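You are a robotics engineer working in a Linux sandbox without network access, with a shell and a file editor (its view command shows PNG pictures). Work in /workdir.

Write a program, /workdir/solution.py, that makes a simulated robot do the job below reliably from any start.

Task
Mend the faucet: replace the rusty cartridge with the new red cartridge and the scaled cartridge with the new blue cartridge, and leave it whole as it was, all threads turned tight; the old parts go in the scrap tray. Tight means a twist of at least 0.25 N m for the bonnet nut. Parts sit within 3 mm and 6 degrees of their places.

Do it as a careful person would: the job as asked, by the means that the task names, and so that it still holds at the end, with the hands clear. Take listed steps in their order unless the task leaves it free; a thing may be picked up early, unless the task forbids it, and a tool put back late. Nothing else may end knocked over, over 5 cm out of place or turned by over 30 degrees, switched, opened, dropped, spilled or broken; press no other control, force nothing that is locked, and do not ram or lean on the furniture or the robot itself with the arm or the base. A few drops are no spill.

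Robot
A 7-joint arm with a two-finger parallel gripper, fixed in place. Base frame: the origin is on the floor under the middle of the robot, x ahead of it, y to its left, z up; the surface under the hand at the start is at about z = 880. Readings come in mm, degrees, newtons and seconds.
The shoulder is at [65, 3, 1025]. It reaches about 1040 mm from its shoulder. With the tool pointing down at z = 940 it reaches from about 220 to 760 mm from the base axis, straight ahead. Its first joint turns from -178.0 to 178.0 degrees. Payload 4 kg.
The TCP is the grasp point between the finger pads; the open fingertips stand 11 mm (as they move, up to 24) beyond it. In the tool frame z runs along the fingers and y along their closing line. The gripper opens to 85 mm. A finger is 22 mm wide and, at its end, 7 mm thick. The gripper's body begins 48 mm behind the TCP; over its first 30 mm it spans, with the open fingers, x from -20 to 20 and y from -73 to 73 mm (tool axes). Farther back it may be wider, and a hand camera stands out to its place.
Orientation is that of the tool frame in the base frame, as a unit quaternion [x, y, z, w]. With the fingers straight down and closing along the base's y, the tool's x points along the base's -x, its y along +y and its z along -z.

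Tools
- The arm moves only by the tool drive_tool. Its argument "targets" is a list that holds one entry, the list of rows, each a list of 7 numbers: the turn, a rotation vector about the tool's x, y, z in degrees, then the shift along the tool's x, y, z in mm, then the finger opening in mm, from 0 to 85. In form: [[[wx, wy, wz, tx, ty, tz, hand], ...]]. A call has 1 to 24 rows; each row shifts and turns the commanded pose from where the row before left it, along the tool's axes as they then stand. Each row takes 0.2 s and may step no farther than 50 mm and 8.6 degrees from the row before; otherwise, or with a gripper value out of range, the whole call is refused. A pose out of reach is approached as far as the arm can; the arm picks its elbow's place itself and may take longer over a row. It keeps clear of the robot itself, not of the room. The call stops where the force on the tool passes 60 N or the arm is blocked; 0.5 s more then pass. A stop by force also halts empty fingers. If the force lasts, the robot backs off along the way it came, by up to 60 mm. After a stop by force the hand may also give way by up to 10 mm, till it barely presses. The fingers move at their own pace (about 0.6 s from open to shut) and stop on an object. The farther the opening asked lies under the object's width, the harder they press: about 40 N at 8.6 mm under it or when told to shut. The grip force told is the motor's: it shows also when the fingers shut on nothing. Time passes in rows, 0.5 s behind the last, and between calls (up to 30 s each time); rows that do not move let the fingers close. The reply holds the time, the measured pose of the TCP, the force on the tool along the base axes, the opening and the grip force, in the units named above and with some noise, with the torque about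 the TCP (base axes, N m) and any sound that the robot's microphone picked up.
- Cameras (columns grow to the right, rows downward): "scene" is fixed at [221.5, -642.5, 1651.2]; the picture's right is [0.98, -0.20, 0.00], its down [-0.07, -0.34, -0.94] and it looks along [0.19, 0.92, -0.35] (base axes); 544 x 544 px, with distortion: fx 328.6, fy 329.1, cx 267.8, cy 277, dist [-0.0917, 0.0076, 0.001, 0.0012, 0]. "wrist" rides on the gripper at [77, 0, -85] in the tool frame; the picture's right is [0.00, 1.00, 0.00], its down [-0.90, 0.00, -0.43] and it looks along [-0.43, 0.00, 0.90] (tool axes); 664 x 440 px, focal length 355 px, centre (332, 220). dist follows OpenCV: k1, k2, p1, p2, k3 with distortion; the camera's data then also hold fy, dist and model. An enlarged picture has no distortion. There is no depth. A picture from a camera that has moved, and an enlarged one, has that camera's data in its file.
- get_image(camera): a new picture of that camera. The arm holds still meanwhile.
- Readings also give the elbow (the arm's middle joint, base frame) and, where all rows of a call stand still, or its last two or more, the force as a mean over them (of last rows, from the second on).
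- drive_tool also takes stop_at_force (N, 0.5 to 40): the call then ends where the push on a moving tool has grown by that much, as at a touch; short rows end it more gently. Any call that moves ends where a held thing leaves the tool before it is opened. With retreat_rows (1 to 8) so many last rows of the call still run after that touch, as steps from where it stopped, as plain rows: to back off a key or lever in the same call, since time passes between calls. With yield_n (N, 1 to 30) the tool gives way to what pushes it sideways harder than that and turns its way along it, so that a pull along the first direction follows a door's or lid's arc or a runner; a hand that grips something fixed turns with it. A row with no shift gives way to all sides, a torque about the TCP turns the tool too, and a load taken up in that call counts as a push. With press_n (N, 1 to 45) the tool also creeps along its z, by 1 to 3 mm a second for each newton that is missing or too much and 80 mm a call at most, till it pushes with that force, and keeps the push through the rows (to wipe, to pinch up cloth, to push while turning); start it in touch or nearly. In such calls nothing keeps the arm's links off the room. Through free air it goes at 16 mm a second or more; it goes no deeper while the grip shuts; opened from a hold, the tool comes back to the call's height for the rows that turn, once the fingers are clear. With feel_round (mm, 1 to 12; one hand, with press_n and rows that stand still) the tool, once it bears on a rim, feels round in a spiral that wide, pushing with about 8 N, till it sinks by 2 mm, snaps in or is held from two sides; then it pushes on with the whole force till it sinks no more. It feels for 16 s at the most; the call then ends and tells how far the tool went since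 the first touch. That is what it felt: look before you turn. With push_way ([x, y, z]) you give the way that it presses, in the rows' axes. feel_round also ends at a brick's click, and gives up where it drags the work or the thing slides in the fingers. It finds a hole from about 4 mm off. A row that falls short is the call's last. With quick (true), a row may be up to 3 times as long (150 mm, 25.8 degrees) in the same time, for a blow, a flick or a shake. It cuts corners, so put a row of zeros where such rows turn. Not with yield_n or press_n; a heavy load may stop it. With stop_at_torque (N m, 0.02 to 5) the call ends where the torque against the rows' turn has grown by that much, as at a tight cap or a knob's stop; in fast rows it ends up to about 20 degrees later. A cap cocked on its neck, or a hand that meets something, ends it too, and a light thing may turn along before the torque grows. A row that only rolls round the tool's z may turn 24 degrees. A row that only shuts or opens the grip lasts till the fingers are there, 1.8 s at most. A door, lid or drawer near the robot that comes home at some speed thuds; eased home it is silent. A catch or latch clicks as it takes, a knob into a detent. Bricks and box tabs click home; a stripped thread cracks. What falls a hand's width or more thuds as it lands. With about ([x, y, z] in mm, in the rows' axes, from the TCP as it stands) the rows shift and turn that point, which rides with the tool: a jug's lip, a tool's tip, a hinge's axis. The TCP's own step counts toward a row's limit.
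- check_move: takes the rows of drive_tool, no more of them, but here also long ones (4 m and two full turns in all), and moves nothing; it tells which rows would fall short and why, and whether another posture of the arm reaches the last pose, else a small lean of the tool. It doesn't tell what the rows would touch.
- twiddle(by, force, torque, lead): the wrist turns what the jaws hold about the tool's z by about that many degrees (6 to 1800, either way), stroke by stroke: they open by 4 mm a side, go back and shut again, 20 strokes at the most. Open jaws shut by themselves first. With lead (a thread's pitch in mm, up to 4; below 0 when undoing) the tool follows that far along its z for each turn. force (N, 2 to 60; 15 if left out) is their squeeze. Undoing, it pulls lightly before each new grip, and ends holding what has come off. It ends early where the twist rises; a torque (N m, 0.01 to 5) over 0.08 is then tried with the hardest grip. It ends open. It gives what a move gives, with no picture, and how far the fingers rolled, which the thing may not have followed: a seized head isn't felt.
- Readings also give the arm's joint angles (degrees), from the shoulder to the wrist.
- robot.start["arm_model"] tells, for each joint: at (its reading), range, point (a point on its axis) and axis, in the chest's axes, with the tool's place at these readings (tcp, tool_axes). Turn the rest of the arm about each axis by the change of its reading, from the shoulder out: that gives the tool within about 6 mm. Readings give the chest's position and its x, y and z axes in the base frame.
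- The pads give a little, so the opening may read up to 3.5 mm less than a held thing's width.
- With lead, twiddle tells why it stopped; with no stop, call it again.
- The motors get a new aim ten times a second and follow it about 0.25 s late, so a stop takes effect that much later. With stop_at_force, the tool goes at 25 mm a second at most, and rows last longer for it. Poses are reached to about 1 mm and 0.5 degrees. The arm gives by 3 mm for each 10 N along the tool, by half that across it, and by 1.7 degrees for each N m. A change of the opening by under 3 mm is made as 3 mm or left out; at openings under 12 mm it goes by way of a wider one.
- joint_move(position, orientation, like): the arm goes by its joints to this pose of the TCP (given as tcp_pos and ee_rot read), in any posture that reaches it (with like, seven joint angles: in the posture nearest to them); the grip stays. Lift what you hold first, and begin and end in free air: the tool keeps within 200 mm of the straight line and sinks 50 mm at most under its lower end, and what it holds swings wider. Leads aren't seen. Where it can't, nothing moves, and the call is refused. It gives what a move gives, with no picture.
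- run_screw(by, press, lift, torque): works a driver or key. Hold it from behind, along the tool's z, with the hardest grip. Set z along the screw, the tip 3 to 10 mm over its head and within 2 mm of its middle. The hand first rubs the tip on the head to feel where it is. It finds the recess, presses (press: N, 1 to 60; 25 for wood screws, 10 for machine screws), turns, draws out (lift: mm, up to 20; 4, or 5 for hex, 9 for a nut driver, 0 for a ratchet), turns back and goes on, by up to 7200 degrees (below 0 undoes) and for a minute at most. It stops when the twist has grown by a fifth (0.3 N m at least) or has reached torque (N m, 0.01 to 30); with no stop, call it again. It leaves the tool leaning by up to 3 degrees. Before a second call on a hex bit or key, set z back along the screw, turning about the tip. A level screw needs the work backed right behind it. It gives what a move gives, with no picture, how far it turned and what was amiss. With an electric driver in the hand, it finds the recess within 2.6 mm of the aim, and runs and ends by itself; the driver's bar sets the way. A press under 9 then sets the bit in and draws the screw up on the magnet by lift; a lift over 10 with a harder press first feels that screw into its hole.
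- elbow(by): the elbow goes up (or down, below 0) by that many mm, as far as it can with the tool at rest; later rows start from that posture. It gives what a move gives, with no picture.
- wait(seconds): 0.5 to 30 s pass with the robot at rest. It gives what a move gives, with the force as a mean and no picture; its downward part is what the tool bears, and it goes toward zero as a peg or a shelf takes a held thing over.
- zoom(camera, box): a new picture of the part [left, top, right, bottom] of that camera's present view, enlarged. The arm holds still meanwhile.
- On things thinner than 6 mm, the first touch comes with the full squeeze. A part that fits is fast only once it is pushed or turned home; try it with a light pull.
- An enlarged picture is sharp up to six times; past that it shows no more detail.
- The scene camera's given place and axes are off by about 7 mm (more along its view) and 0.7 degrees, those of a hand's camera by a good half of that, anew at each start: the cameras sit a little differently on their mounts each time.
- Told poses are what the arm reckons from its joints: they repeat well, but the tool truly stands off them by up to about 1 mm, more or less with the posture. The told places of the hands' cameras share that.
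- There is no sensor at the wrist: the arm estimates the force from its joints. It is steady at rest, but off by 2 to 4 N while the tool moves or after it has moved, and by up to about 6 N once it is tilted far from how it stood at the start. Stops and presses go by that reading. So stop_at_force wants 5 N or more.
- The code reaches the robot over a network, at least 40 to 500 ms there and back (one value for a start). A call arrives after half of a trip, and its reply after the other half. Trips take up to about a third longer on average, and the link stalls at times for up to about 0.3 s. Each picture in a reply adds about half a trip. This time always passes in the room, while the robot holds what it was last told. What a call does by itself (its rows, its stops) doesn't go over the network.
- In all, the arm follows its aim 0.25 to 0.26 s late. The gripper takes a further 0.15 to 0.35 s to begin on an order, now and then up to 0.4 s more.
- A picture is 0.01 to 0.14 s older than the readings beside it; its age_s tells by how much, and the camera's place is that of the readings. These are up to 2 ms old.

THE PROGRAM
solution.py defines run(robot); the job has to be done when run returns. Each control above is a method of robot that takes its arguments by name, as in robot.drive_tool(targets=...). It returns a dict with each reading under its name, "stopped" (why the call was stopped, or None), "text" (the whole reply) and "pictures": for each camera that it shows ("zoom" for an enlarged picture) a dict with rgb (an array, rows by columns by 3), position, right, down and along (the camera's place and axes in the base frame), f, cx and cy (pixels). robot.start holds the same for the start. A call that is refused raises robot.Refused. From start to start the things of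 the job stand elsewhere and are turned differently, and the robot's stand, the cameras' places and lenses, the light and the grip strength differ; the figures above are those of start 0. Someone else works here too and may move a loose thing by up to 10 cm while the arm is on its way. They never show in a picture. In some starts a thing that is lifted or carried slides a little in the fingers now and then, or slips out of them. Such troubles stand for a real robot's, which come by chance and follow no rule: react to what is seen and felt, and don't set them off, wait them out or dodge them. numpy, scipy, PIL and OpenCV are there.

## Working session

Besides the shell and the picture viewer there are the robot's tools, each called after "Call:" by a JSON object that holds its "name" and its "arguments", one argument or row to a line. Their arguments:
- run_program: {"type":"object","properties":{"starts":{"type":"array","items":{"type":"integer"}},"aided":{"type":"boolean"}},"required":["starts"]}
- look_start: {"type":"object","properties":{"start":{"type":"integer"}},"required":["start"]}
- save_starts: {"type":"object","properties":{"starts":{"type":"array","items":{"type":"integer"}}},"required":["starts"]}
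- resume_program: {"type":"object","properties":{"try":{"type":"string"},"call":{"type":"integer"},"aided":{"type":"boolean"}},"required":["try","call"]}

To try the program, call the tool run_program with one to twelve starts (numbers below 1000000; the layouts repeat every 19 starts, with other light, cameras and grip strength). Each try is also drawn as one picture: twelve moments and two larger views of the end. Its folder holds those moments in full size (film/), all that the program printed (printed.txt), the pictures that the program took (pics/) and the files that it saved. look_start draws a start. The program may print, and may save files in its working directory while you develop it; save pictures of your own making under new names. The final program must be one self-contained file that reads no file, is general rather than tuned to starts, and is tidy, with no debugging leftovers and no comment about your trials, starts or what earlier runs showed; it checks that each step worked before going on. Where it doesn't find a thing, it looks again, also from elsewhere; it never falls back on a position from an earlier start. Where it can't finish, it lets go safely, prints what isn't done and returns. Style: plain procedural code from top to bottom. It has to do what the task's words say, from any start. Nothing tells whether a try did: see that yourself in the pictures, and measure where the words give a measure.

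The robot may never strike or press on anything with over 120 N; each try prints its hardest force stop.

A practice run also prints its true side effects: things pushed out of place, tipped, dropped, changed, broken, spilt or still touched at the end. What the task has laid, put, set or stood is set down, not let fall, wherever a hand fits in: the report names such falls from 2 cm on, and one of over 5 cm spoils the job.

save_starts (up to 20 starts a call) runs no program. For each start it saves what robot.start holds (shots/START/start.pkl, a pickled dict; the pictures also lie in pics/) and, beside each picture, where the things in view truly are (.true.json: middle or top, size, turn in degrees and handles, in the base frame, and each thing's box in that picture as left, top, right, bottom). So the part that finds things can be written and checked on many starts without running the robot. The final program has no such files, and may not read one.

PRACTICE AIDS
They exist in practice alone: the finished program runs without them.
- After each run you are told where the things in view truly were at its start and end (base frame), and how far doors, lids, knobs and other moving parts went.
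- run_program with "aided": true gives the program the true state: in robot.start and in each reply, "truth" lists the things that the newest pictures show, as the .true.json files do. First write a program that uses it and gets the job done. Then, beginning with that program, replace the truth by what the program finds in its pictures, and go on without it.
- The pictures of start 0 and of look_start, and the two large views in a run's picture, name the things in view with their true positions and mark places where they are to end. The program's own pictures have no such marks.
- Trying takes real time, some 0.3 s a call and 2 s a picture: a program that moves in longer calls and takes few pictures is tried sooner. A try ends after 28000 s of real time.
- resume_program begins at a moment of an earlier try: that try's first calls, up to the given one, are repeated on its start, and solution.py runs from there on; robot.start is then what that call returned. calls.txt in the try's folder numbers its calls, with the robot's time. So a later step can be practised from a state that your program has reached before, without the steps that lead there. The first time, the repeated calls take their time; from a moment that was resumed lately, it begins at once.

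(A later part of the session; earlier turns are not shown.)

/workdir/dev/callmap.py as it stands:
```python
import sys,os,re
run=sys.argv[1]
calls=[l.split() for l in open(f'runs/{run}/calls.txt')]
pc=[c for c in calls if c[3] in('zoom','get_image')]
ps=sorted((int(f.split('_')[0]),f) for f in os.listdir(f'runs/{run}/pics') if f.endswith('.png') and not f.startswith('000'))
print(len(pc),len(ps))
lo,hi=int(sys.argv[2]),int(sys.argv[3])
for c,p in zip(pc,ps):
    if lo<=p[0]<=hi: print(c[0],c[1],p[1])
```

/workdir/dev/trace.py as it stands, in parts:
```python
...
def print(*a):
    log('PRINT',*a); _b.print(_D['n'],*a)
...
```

```bash
cd /workdir && cat dev/pics.sh; cat dev/lg.sh; for s in 1605 1606 1607 1609 1611; do echo == $s; cat runs/068_start$s/printed.txt; done; cat src/g_find.py
```

```text
#!/bin/bash
# pics.sh RUN call... -> file names
r=$1; shift
python3 /workdir/dev/callmap.py $r 0 99999 | awk -v l=" $* " -v r=$r 'index(l," "$1" ") && NF==3 {print "/workdir/runs/" r "/pics/" $3}'
#!/bin/bash
# compact log
grep -vE "^.{11} *(travel|fit_nearby|parking_goals|free_sweep|check_valve|put_down|pick_up)|force on the tool changed" /workdir/runs/$1/log.txt | sed -E 's/ +/ /g; s/drive_tool//; s/ax0.0\/0.0//g; s/cartridge/cart/g; s/bonnet //g' | cut -c1-${2:-200}
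== 1605
Trying again: the hot handle did not come along.
Trying again: the red cartridge has moved.
The hot bonnet nut is tight, at about 0.87 N m.
The cold bonnet nut is tight, at about 0.65 N m.
Both cartridges are replaced, the faucet is whole again and the old parts are in the scrap tray.
== 1606
The hot bonnet nut is tight, at about 0.68 N m.
Trying again: the blue cartridge sits twisted.
The cold bonnet nut is tight, at about 0.72 N m.
Trying again: the cold handle has slid in the fingers.
Both cartridges are replaced, the faucet is whole again and the old parts are in the scrap tray.
== 1607
The hot bonnet nut is tight, at about 0.68 N m.
Trying again: the hot handle has moved.
Trying again: the hot handle has moved.
Trying again: the hand has no room to put the hot handle down.
The cold bonnet nut is tight, at about 0.65 N m.
Both cartridges are replaced, the faucet is whole again and the old parts are in the scrap tray.
== 1609
The hot bonnet nut is tight, at about 0.59 N m.
Trying again: the hot handle has slid in the fingers.
Trying again: the hot handle slipped out of the fingers.
The cold bonnet nut is tight, at about 0.70 N m.
Both cartridges are replaced, the faucet is whole again and the old parts are in the scrap tray.
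== 1611
The hot bonnet nut is tight, at about 0.68 N m.
Trying again: the cold bonnet nut has moved.
Trying again: the cold bonnet nut has moved.
The cold bonnet nut is tight, at about 0.59 N m.
Both cartridges are replaced, the faucet is whole again and the old parts are in the scrap tray.
# ---------------------------------------------------------------- finding the other things

def known_pixels(view):
    """Where the parts whose places are known show in this view."""
    mask = np.zeros(view['rgb'].shape[:2], np.uint8)
    for part in S['parts']:
        if part['place'] not in ('hand', 'lost'):
            points = part_points(part['shape'], part['foot'], part['axes'])
            cv2.fillConvexPoly(mask, cv2.convexHull(project(view, points).astype(np.int32)), 1)
    return cv2.dilate(mask, np.ones((11, 11))) > 0


def bare_pixels(view):
    """Where the picture shows bare bench: wide, smooth stretches of one hue."""
    light, slope = light_and_slope(view)
    _, patches, stats, _ = cv2.connectedComponentsWithStats((slope > 0.28).astype(np.uint8))
    rough = ((patches > 0) & (stats[patches, cv2.CC_STAT_AREA] > 60)) | (light.max(-1) < 7.5)
    hue, unclipped = light / light.mean(-1, keepdims=True), light.max(-1) < 15.6
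    usual = np.median(hue[~rough & unclipped & (light.min(-1) > 9)], 0)
    rough |= unclipped & (np.linalg.norm(hue - usual, axis=-1) > 0.045)
    _, patches, stats, _ = cv2.connectedComponentsWithStats(cv2.erode((~rough).astype(np.uint8), np.ones((5, 5))))
    return ((patches > 0) & (stats[patches, cv2.CC_STAT_AREA] > 4000)).astype(np.float32)


def survey():
    """Take wide pictures of the bench all round the faucet, to compare later ones with."""
    S['survey'] = []
    for along, front in ((190, 85), (190, -140), (0, -140), (-180, -140), (-180, 85), (0, 85)):
        place = on_faucet(along, front)
        view_from(place, 20, 320, [azimuth(place)])
        view = look()
        S['survey'].append(dict(view, known=known_pixels(view)))


def map_clutter():
    """Note how high other things stand on the bench: up to where some surveyed picture sees bare bench past them."""
    grid = level_grid(on_faucet(0, 0), 480, 4)
    bare = [bare_pixels(view) for view in S['survey']]
    solid, heights = (distances(obstacles(), grid + 2 * UP) > 14) & ~within_tray(grid), 0
    for height in range(2, 70, 8):
        for view, mask in zip(S['survey'], bare):
            solid &= sample(mask, project(view, grid + height * UP)) < 0.5
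        heights += np.float32(8) * solid
    S['clutter'] = (grid[0, 0], heights)


def overviews():
    """Each surveyed picture with a new one from the same pose."""
    S['grip'] = 85
    rise = max(S['bench'] + 200 - S['p'][2], 0)
    move(at_height(S['p'], min(S['p'][2] + rise, ceiling(S['p'], S['R']))))
    for before in S['survey']:
        travel(*before['hand'][:2])
        yield before, look()


def in_tray(x, y, height=0.0):
    middle, yaw = S['tray']
    return at_height(middle, S['bench'] + height) + x * heading(yaw) + y * heading(yaw + 90)


def within_tray(point):
    middle, yaw = S['tray']
    return (np.abs((point - middle) @ heading(np.array([yaw, yaw + 90])).T) < TRAY_HALF).all(-1)


def fit_tray(view):
    """Where the yellow tray fits best in this view: score, middle and direction."""
    grid, shade = level_grid(on_faucet(0, 0), 460, 4), tint(view['rgb'], 'yellow')
    yellow, seen = 1.0, True
    for level in (grid + 3 * UP, grid + (TRAY_HEIGHT - 1) * UP):
        pixels = project(view, level)
        yellow = np.minimum(yellow, np.clip(8 * sample(shade, pixels) - 3.2, -1, 1))
        seen = seen & in_picture(view, pixels) & ((level - view['p']) @ view['R'][:, 2] > 0)
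    patch, fits = level_grid(np.zeros(3), 120, 4), []
    for yaw in range(0, 180, 3):
        beyond = (np.abs(patch @ heading(np.array([yaw, yaw + 90])).T) - TRAY_HALF).max(-1)
        inner, outer = beyond < 0, (beyond > 0) & (beyond < 20)
        score = cv2.filter2D(yellow * seen, -1, (inner / inner.sum() - 0.5 * outer / outer.sum()).astype(np.float32))
        fits.append((score.max(), grid.reshape(-1, 3)[score.argmax()], yaw))
    return max(fits, key=by_first)


def tray_has_moved(view):
    """Whether this view shows bench where the tray was, or the tray where it was not. The dark hand tells nothing."""
    x, y, _ = level_grid(np.zeros(3), 120, 5).reshape(-1, 3).T
    beyond = np.maximum(np.abs(x) - TRAY_HALF[0], np.abs(y) - TRAY_HALF[1])
    pixels = project(view, in_tray(x[:, None], y[:, None], TRAY_HEIGHT / 2))
    rgb = sample(view['rgb'], pixels)
    yellow, telling = tint(rgb, 'yellow') > 0.4, in_picture(view, pixels) & (rgb.max(-1) > 100)
    wrong = np.where(yellow, beyond > 16, beyond < -12)
    return np.sum(wrong & telling) > 0.4 * np.sum(yellow & telling)


def find_tray():
    """Look straight at the tray where it was last seen, and all round if it is not there."""
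    seen = S['tray'] = S['tray'] or max((fit_tray(view) for view in S['survey']), key=by_first)[1:]
    for _ in range(3):
        view_from(seen[0], 22, 300)
        score, *seen = fit_tray(look())
        if score > 0.5:
            for part in parts_at('tray') if apart(seen[0], S['tray'][0]) > 8 else ():
                part['foot'] = seen[0] + turn(wrap(seen[1] - S['tray'][1], 180) * UP) @ (part['foot'] - S['tray'][0])
            S['tray'] = seen
            return
        seen = max((fit_tray(view) for _, view in overviews()), key=by_first)[1:]
    raise Trouble('the scrap tray is not to be seen')


def middle_of(part):
    return part['foot'] + part['shape']['top'] / 2 * part['axes'][:, 2]


def parts_at(place):
    return [part for part in S['parts'] if part['place'] == place]


def beside(part):
    """The part, and all that shares its valve with it."""
    return parts_at(part['place']) if part['place'] in S['valves'] else [part]


def top_of(side):
    return max(parts_at(side), key=lambda part: (part['shape']['seated'], part['shape']['top']))


def bare_shape(part):
    """What shows of the part's shape: a valve hides a cartridge's body."""
    shape = part['shape']
    if shape is CARTRIDGE and part['place'] in S['valves']:
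        return dict(shape, drums=shape['drums'][1:], circles=shape['circles'][:1])
    return shape


def sight(part, reach):
    """Look for a standing part from here, within reach of its known place: its foot and axes, or None."""
    view = look_closely(middle_of(part), reach + (55 if part['shape'] is HANDLE else 32))
    share, foot, axes = fit_nearby(view, bare_shape(part), part['foot'], part['axes'], reach)
    return (foot, axes) if share > 0.4 else None


def shift_valve(side, shift):
    for part in parts_at(side):
        part['foot'] = part['foot'] + shift


def follow_valve(side):
    """Look at the valve's top part, from two sides if it seems shifted. Tells by how much, or None if it is not seen."""
    top, shifts, used = top_of(side), [], []
    for _ in range(3):
        used.append(view_from(middle_of(top), 20, 150, without=parts_at(side), used=used))
        found = sight(top, 10)
        if found:
            top['axes'] = found[1]
            shifts.append(found[0] - top['foot'])
            if np.linalg.norm(shifts[-1]) < 0.9:
                return 0.0
        if len(shifts) == 2:
            shift_valve(side, np.mean(shifts, 0))
            return np.linalg.norm(np.mean(shifts, 0))
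    return None


def refind_faucet():
    """Find the stand again after it was shifted: the two valves' top parts at their spacing."""
    fits = {side: [] for side in S['valves']}
    for side, found in fits.items():
        top = top_of(side)
        shape = hub_of(bare_shape(top))
        for front in (-60, 60):
            view_from(middle_of(top) + front * heading(faucet_line() + 90), 15, 260, [faucet_line()], parts_at(side))
            view = look()
            for foot in level_grid(top['foot'], 120, 40).reshape(-1, 3):
                share, foot, _ = fit_shift(view, shape, foot, np.eye(3), 22)
                found.append((share, foot - top['foot']))
    pairs = [(hot[0] * cold[0], hot[1], cold[1]) for hot in fits['hot'] for cold in fits['cold']
             if abs(apart(cap_of('hot') + hot[1], cap_of('cold') + cold[1]) - VALVE_SPACING) < 5]
    score, *shifts = max(pairs, key=by_first, default=[0])
    if score > 0.2:
        for side, shift in zip(('hot', 'cold'), shifts):
            shift_valve(side, shift)


def check_valve(side):
    """Make sure that the valve's top part is there, and follow the faucet if it has shifted."""
    shift = follow_valve(side)
    if shift is None:
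        refind_faucet()
    if shift is None or shift > 3:
        shifts = {each: follow_valve(each) for each in S['valves']}
        if shifts[side] is None:
            top = top_of(side)
            if top['shape'] is not SEAT:
                top['place'] = 'lost'
            raise Trouble(f"the {top['name']} is not to be seen on the faucet")


def coloured_spots(view, colour):
    """Places where something of this colour shows at the height of a cartridge's collar, other than the caps."""
    shade = cv2.GaussianBlur(tint(view['rgb'], colour), (0, 0), 3)
    caps = project(view, [middle_of(valve['handle']) + 14 * UP for valve in S['valves'].values()])
    pixels = [pixel for pixel in peaks(shade, 0.45, 8, 25)[0] if np.linalg.norm(caps - pixel, axis=1).min() > 15]
    points = on_plane(view, np.reshape(pixels, (-1, 2)), S['bench'] + 33)
    return [point for point in points if apart(point, on_faucet(0, 0)) < 400 and distances(obstacles(), point) > 8]


def find_cartridge(part):
    """Find a new cartridge among the spots of its colour, the nearest to the faucet first."""
    spots = [spot for view in S['survey'] for spot in coloured_spots(view, part['colour'])]
    for spot in sorted(spots, key=lambda spot: apart(spot, on_faucet(0, 0)))[:8]:
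        part['foot'] = at_height(spot, S['bench'])
        view_from(middle_of(part), 20, 190)
        found = sight(part, 16)
        if found:
            part.update(foot=found[0], place='bench')
            return
    search(part)


def news(before, view, colour):
    """How much there is round each pixel that was not there before, or that has the colour."""
    light, slope = light_and_slope(view)
    pixels = np.dstack(np.meshgrid(np.arange(light.shape[1]), np.arange(light.shape[0])))
    source = project(before, on_plane(view, pixels, S['bench'] + 20))
    old = sample(light_and_slope(before)[0], source)
    old += np.median(light - old, axis=(0, 1))
    change = np.maximum(light - cv2.dilate(old, np.ones((5, 5))), cv2.erode(old, np.ones((5, 5))) - light).max(-1)
    new = (change > 0.8) & (cv2.dilate(slope, np.ones((9, 9))) > 0.4) & in_picture(before, source) & ~before['known']
    if colour:
        new |= tint(view['rgb'], colour) > 0.45
    return cv2.GaussianBlur((new & ~known_pixels(view)).astype(np.float32), (0, 0), 14, borderType=cv2.BORDER_CONSTANT)


def changed_spots(part):
    """Places on the bench or the stand where something new shows, each with how clearly."""
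    grid = level_grid(on_faucet(0, 0, 18), 450, 5)
    along, front, _ = from_faucet(grid)
    grid[(np.abs(along) < TOP_PLATE[1]) & (np.abs(front) < TOP_PLATE[2]), 2] += DECK[4] - 4
    seen = np.sort([sample(news(before, view, part['colour']), project(view, grid)) for before, view in overviews()], 0)
    score = (seen[-1] + 0.5 * seen[-2] + 0.25 * seen[-3]) * (np.linalg.norm(grid - SHOULDER, axis=-1) < 760)
    return [(height, grid[row, column]) for (column, row), height in zip(*peaks(score, 0.12, 8, 13))]


def collar_colour(views, foot, axes):
    """Red or blue if a cartridge at this pose shows that colour, else None."""
    ring = heading(np.arange(0, 360, 15.0)) @ axes.T
    pixels = []
    for view in views:
        facing = ring[ring @ unit(view['p'] - foot) > 0]
        points = foot + np.vstack([13 * facing + 32 * axes[:, 2], 15 * facing + 29 * axes[:, 2]])
        pixels.extend(sample(view['rgb'], project(view, points)))
    return next((colour for colour in ('red', 'blue') if np.median(tint(np.array(pixels), colour)) > 0.3), None)


def lacks_cap(views, foot, axes, colour):
    """Whether a handle at this pose would show its coloured cap, and does not."""
    cap = foot + (0.6 * CAP_RADIUS * heading(np.arange(0, 360, 30.0)) + HANDLE['top'] * UP) @ axes.T
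    tints = [np.median(tint(sample(view['rgb'], project(view, cap)), colour)) for view in views
             if unit(view['p'] - cap[0]) @ axes[:, 2] > 0.2 and in_sight(view, cap).all()]
    return max(tints, default=1) < 0.18


def resting_levels(spot):
    """The heights at which a part may rest at this spot, other than on a valve."""
    along, front, height = from_faucet(spot)
    if height > TOP_PLATE[4] + 3:
        return S['bench'] + np.linspace(DECK[3], DECK[4], 5)
    if abs(along) < BASE_PLATE[1] + 22 and abs(front) < BASE_PLATE[2] + 22:
        return S['bench'] + np.linspace(0, BASE_PLATE[4], 3)
    return [S['bench'] + TRAY_FLOOR * within_tray(spot)]


def examine(part, spot):
    """Look at a spot from three sides for a part in any pose: how well it fits, its foot and its axes."""
    shape, side = part['shape'], part['side']
    on_valve = apart(spot, S['valves'][side]['seat']['foot']) < 14
    around = parts_at(side) if on_valve else ()
    S['grip'], views, used = 85, [], []
    for _ in range(3):
        used.append(view_from(spot, 32, 240, without=around, used=used))
        views.append(dict(look_closely(spot, 80), doubt=0.7))
    levels = S['bench'] + shape['seated'] + np.arange(0, 55 if shape is NUT else 31, 3)
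    fits = fit_anyhow(views, shape, spot, levels if on_valve else resting_levels(spot))
    if shape is HANDLE:
        colour = S['valves'][side]['colour']
        fits = [(share * (0.7 if lacks_cap(views, *pose, colour) else 1), *pose) for share, *pose in fits]
    share, foot, axes = max(fits, key=by_first)
    taken = distances(obstacles(around), foot + shape['top'] / 2 * axes[:, 2]) < 2
    if taken or (shape is CARTRIDGE and collar_colour(views, foot, axes) != part['colour']):
        share = 0.0
    return share / shape['share'], foot, axes


def take_note(part, foot, axes):
    """Note a part's pose, and whether it stands upright on its valve, on the bench or in the tray."""
    seat, upright = S['valves'][part['side']]['seat']['foot'], turn(bearing(axes[:, 0]) * UP)
    part.update(foot=foot, axes=axes, place='astray')
    if axes[2, 2] > 0.992 and apart(foot, seat) < 2.5:
        part.update(foot=at_height(seat, foot[2]), axes=upright, place=part['side'])
    elif axes[2, 2] > 0.992 and within_tray(foot):
        part.update(foot=at_height(foot, S['bench'] + TRAY_FLOOR), axes=upright, place='tray')
    elif axes[2, 2] > 0.992 and foot[2] < S['bench'] + 5:
        part.update(foot=at_height(foot, S['bench']), axes=upright, place='bench')


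def search(part):
    """Find a part that has got away: where it last lay, on its valve, or where the bench has changed."""
    last, fits = middle_of(part), []
    astray, part['place'] = part['place'] == 'astray', 'lost'
    if astray:
        fits.append(examine(part, last))
    if not fits or fits[0][0] < 0.8:
        find_tray()
        on_valve = S['valves'][part['side']]['seat']['foot'] + (part['shape']['seated'] - SEAT['seated'] + 25) * UP
        spots = changed_spots(part) + [(0.6 if apart(last, on_valve) < 60 else 0.2, on_valve)]
        for _, spot in sorted(spots, key=lambda entry: apart(entry[1], last) / 1500 - entry[0]):
            fits.append(examine(part, spot))
            if fits[-1][0] > 1:
                break
    share, foot, axes = max(fits, key=by_first)
    if share < 0.7:
        raise Trouble(f"the {part['name']} is not to be seen")
    take_note(part, foot, axes)


def find_ports(part):
    """Turn the cartridge's axes to its two dark ports, seen from the side."""
    angles, yaws, seen, brass = np.arange(360.0), (), [], []
    for _ in range(3):
        view_from(part['foot'] + 14 * UP, 42, 250, yaws, [part])
        view = look_closely(part['foot'] + 14 * UP, 25)
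        rough = fit_shift(view, CARTRIDGE, part['foot'], part['axes'], 3, view['R'])
        share, foot, _ = fit_finely([view], CARTRIDGE, *rough[1:], view['R'].T[:2])
        if share < 0.45:
            raise Trouble(f"the {part['name']} has moved")
        ring = foot + 11.3 * heading(angles) + np.arange(12.5, 16)[:, None, None] * UP
        facing = (np.abs(wrap(angles - bearing(view['p'] - foot))) < 52) & in_sight(view, ring[0])
        r, g, b = sample(view['rgb'], project(view, ring[:, facing])).mean(0).T
        seen.extend(angles[facing])
        brass.extend((r - b) / (r + g + b + 30))
        unseen = np.setdiff1d(angles % 180, np.array(seen) % 180)
        if len(unseen) < 10:
            break
        gap = bearing(heading(2 * unseen).sum(0)) / 2
        yaws = (gap, gap + 180)
    spins = np.arange(0, 180, 0.5)
    inside = np.clip((22.5 - np.abs(wrap(np.array(seen) - spins[:, None], 180))) / 2, 0, 1)
    match = [-np.corrcoef(port, brass)[0, 1] if port.std() else 0 for port in inside]
    if max(match) < 0.6:
        raise Trouble(f"the ports of the {part['name']} do not show")
    part['axes'] = turn(spins[np.argmax(match)] * UP)


def twist_of(part):
    """How far a seated cartridge's ports are from lying across the faucet, as the teeth of its stem show."""
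    height, *radii = STEM_TEETH
    corners = np.resize(radii, 33)[:, None] * heading(np.linspace(0, 360, 33) + faucet_line()) + height * UP
    flanks = np.diff(corners, axis=0)
    points, tangents = np.vstack([corners[:-1] + 0.3 * flanks, corners[:-1] + 0.7 * flanks]), np.vstack([flanks, flanks])
    view_from(middle_of(part), 20, 150, without=beside(part))
    view = look_closely(part['foot'] + height * UP, 16)
    feet, spins = level_grid(part['foot'], 2.4, 0.15).reshape(-1, 1, 3), np.arange(-11, 11.5, 0.5)
    shares = [agreement(view, feet + points @ turn(-spin * UP), tangents @ turn(-spin * UP), 0.1).max() for spin in spins]
    return spins[np.argmax(shares)]


def locate(part):
    """Find exactly where a part is now."""
    if part['place'] in S['valves']:
        return check_valve(part['place'])
    if part['place'] in ('lost', 'astray'):
        search(part)
    if part['place'] in ('bench', 'tray'):
        S['grip'] = 85
        view_from(middle_of(part), 20, 190, without=[part])
        found = sight(part, 14)
        if not found:
            part['place'] = 'lost'
            raise Trouble(f"the {part['name']} has moved")
        part['foot'], part['axes'] = found


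def free_bench(near):
    """Look behind the faucet, near a place. Tells for a grid of points how far each is from any unknown thing."""
    middle, line = on_faucet(0, -135), heading(faucet_line())
    view_from(middle + 0.4 * ((near - middle) @ line) * line, 24, 340, [faucet_line() + 90])
    view, grid = look(), level_grid(middle, 300, 2)
    pixels = project(view, grid)
    shaded = sample(cv2.dilate(known_pixels(view).astype(np.float32), np.ones((41, 41))), pixels) > 0.9
    bare = (sample(bare_pixels(view), pixels) > 0.9) | (shaded & (clutter_height(grid) < 4))
    return grid[0, 0], 2 * cv2.distanceTransform(bare.astype(np.uint8), cv2.DIST_L2, 5)


def leaning_cost(blocks, points, spot, spin):
    """How hard it is for a leaning hand to get at the top of a part that lies here, pointing this way."""
    p, costs = spot + 15 * heading(spin) + 25 * UP, [5000]
    for R in (hand_axes(spin + 180) @ turn([0, 48, 0]), hand_axes(spin) @ turn([0, -36, 0])):
        costs.append(hazard(blocks, points, [(p, R), (p + 70 * UP, R)]) + 150 * max(strain(p, R) + 10, 0))
    return min(costs)


def bench_goals(part, lying):
    """Costs, spots and spins for a part on bare bench behind the faucet, to stand there or to lie till it is stood up."""
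    corner, free = free_bench(part['foot'])
    pitch = 20 if lying else 10
    spots = np.array([on_faucet(along, front) for along in range(-220, 221, pitch) for front in range(-220, -89, pitch)])
    blocks, points = obstacles([part]), hand_points(85 if part['shape'] is HANDLE else 60)
    bare, clear = sample(free, (spots - corner)[:, :2] / 2), distances(blocks, spots + 20 * UP)
    away = np.hypot(*(spots - middle_of(part)).T[:2])
    costs = 2 * away + 8 * np.maximum(55 - bare, 0) + 8 * np.maximum(65 - clear, 0) + 1000 * lying * (away < 30)
    usable = (bare > 28 + 10 * lying) & (clear > 40 + 5 * lying)
    usable &= [NEAREST + 30 < apart(spot, SHOULDER) < 620 for spot in spots]
    goals = []
    for cost, spot in zip(costs[usable], spots[usable]):
        spins = np.arange(0, 360, 15)
        if part['shape'] is HANDLE and not lying:
            tips = spot + 55 * heading(spins)
            spins = spins[np.minimum(sample(free, (tips - corner)[:, :2] / 2), distances(blocks, tips + 20 * UP)) > 18]
        goals += [(cost + (leaning_cost(blocks, points, spot, spin) if lying else 0), spot, spin) for spin in spins]
    if not goals:
        raise Trouble(f"there is no room on the bench for the {part['name']}")
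    return sorted(goals, key=by_first)


def tray_goals(part):
    """Costs, spots and spins for standing a part in the tray, clear of the walls and of what is in it."""
    others = [other['foot'] for other in parts_at('tray') if other is not part]
    spots = [in_tray(x, y, TRAY_FLOOR) for x in (-18, 0, 18) for y in (-36, 0, 36)]
    spots = [spot for spot in spots if all(apart(spot, other) > 50 for other in others)]
    return sorted([(2 * apart(spot, SHOULDER), spot, spin) for spot in spots for spin in range(0, 360, 20)], key=by_first)


def valve_goals(part, side):
    """Costs, spots and spins for a part on its valve: the lever outward, the ports across, the nut on its thread."""
    shape, line = part['shape'], faucet_line()
    foot = at_height(S['valves'][side]['seat']['foot'], S['bench'] + shape['seated'])
    if shape is HANDLE:
        return [(0, foot, line if side == 'hot' else line + 180)]
    if shape is CARTRIDGE:
        return [(0, foot, line + 90), (0, foot, line - 90)]
    return [(0, foot + THREAD_LENGTH * UP, spin) for spin in range(0, 360, 15)]
```

```bash
cd /workdir && cat > dev/sheet.py <<'E'
"sheet.py RUN first last -> contact sheet of the pictures of these calls"
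import sys,subprocess,cv2,numpy as np
from PIL import Image
run,a,b=sys.argv[1:4]
out=subprocess.run(['python3','/workdir/dev/callmap.py',run,a,b],capture_output=True,text=True).stdout
rows=[]
for l in out.splitlines():
    w=l.split()
    if len(w)==3:
        im=np.array(Image.open(f'/workdir/runs/{run}/pics/{w[2]}').convert('RGB'))
        im=cv2.resize(im,(320,212),interpolation=cv2.INTER_AREA); cv2.putText(im,w[0]+' '+w[2][:-4],(3,16),0,0.5,(0,255,255),1); rows.append(im)
print(len(rows))
rows=rows[:36]
while len(rows)%6: rows.append(rows[0]*0)
Image.fromarray(np.vstack([np.hstack(rows[k:k+6]) for k in range(0,len(rows),6)])).save(sys.argv[4] if len(sys.argv)>4 else '/workdir/v/y.png')
E
python3 - <<'E'
for s in (1607,1611,1605):
    L=[l.split() for l in open(f'/workdir/runs/068_start{s}/calls.txt')]
    out=[];n=0
    for k,l in enumerate(L):
        if l[3]=='drive_tool': n+=1
        else:
            if n>35: out.append((int(L[k-1][0]),n,L[k-1][1]))
            n=0
    print(s,out)
E
python3 dev/sheet.py 068_start1607 385 540 v/y.png; python3 dev/sheet.py 068_start1611 450 720 v/z.png
```

```text
1607 [(170, 47, '263.2'), (390, 83, '623.2'), (615, 68, '974.0'), (849, 97, '1333.4')]
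1611 [(184, 44, '269.5'), (387, 72, '576.5'), (550, 80, '793.4'), (821, 105, '1186.9')]
1605 [(216, 49, '304.9'), (453, 82, '670.4'), (619, 69, '894.0'), (840, 88, '1225.5')]
25
36
```

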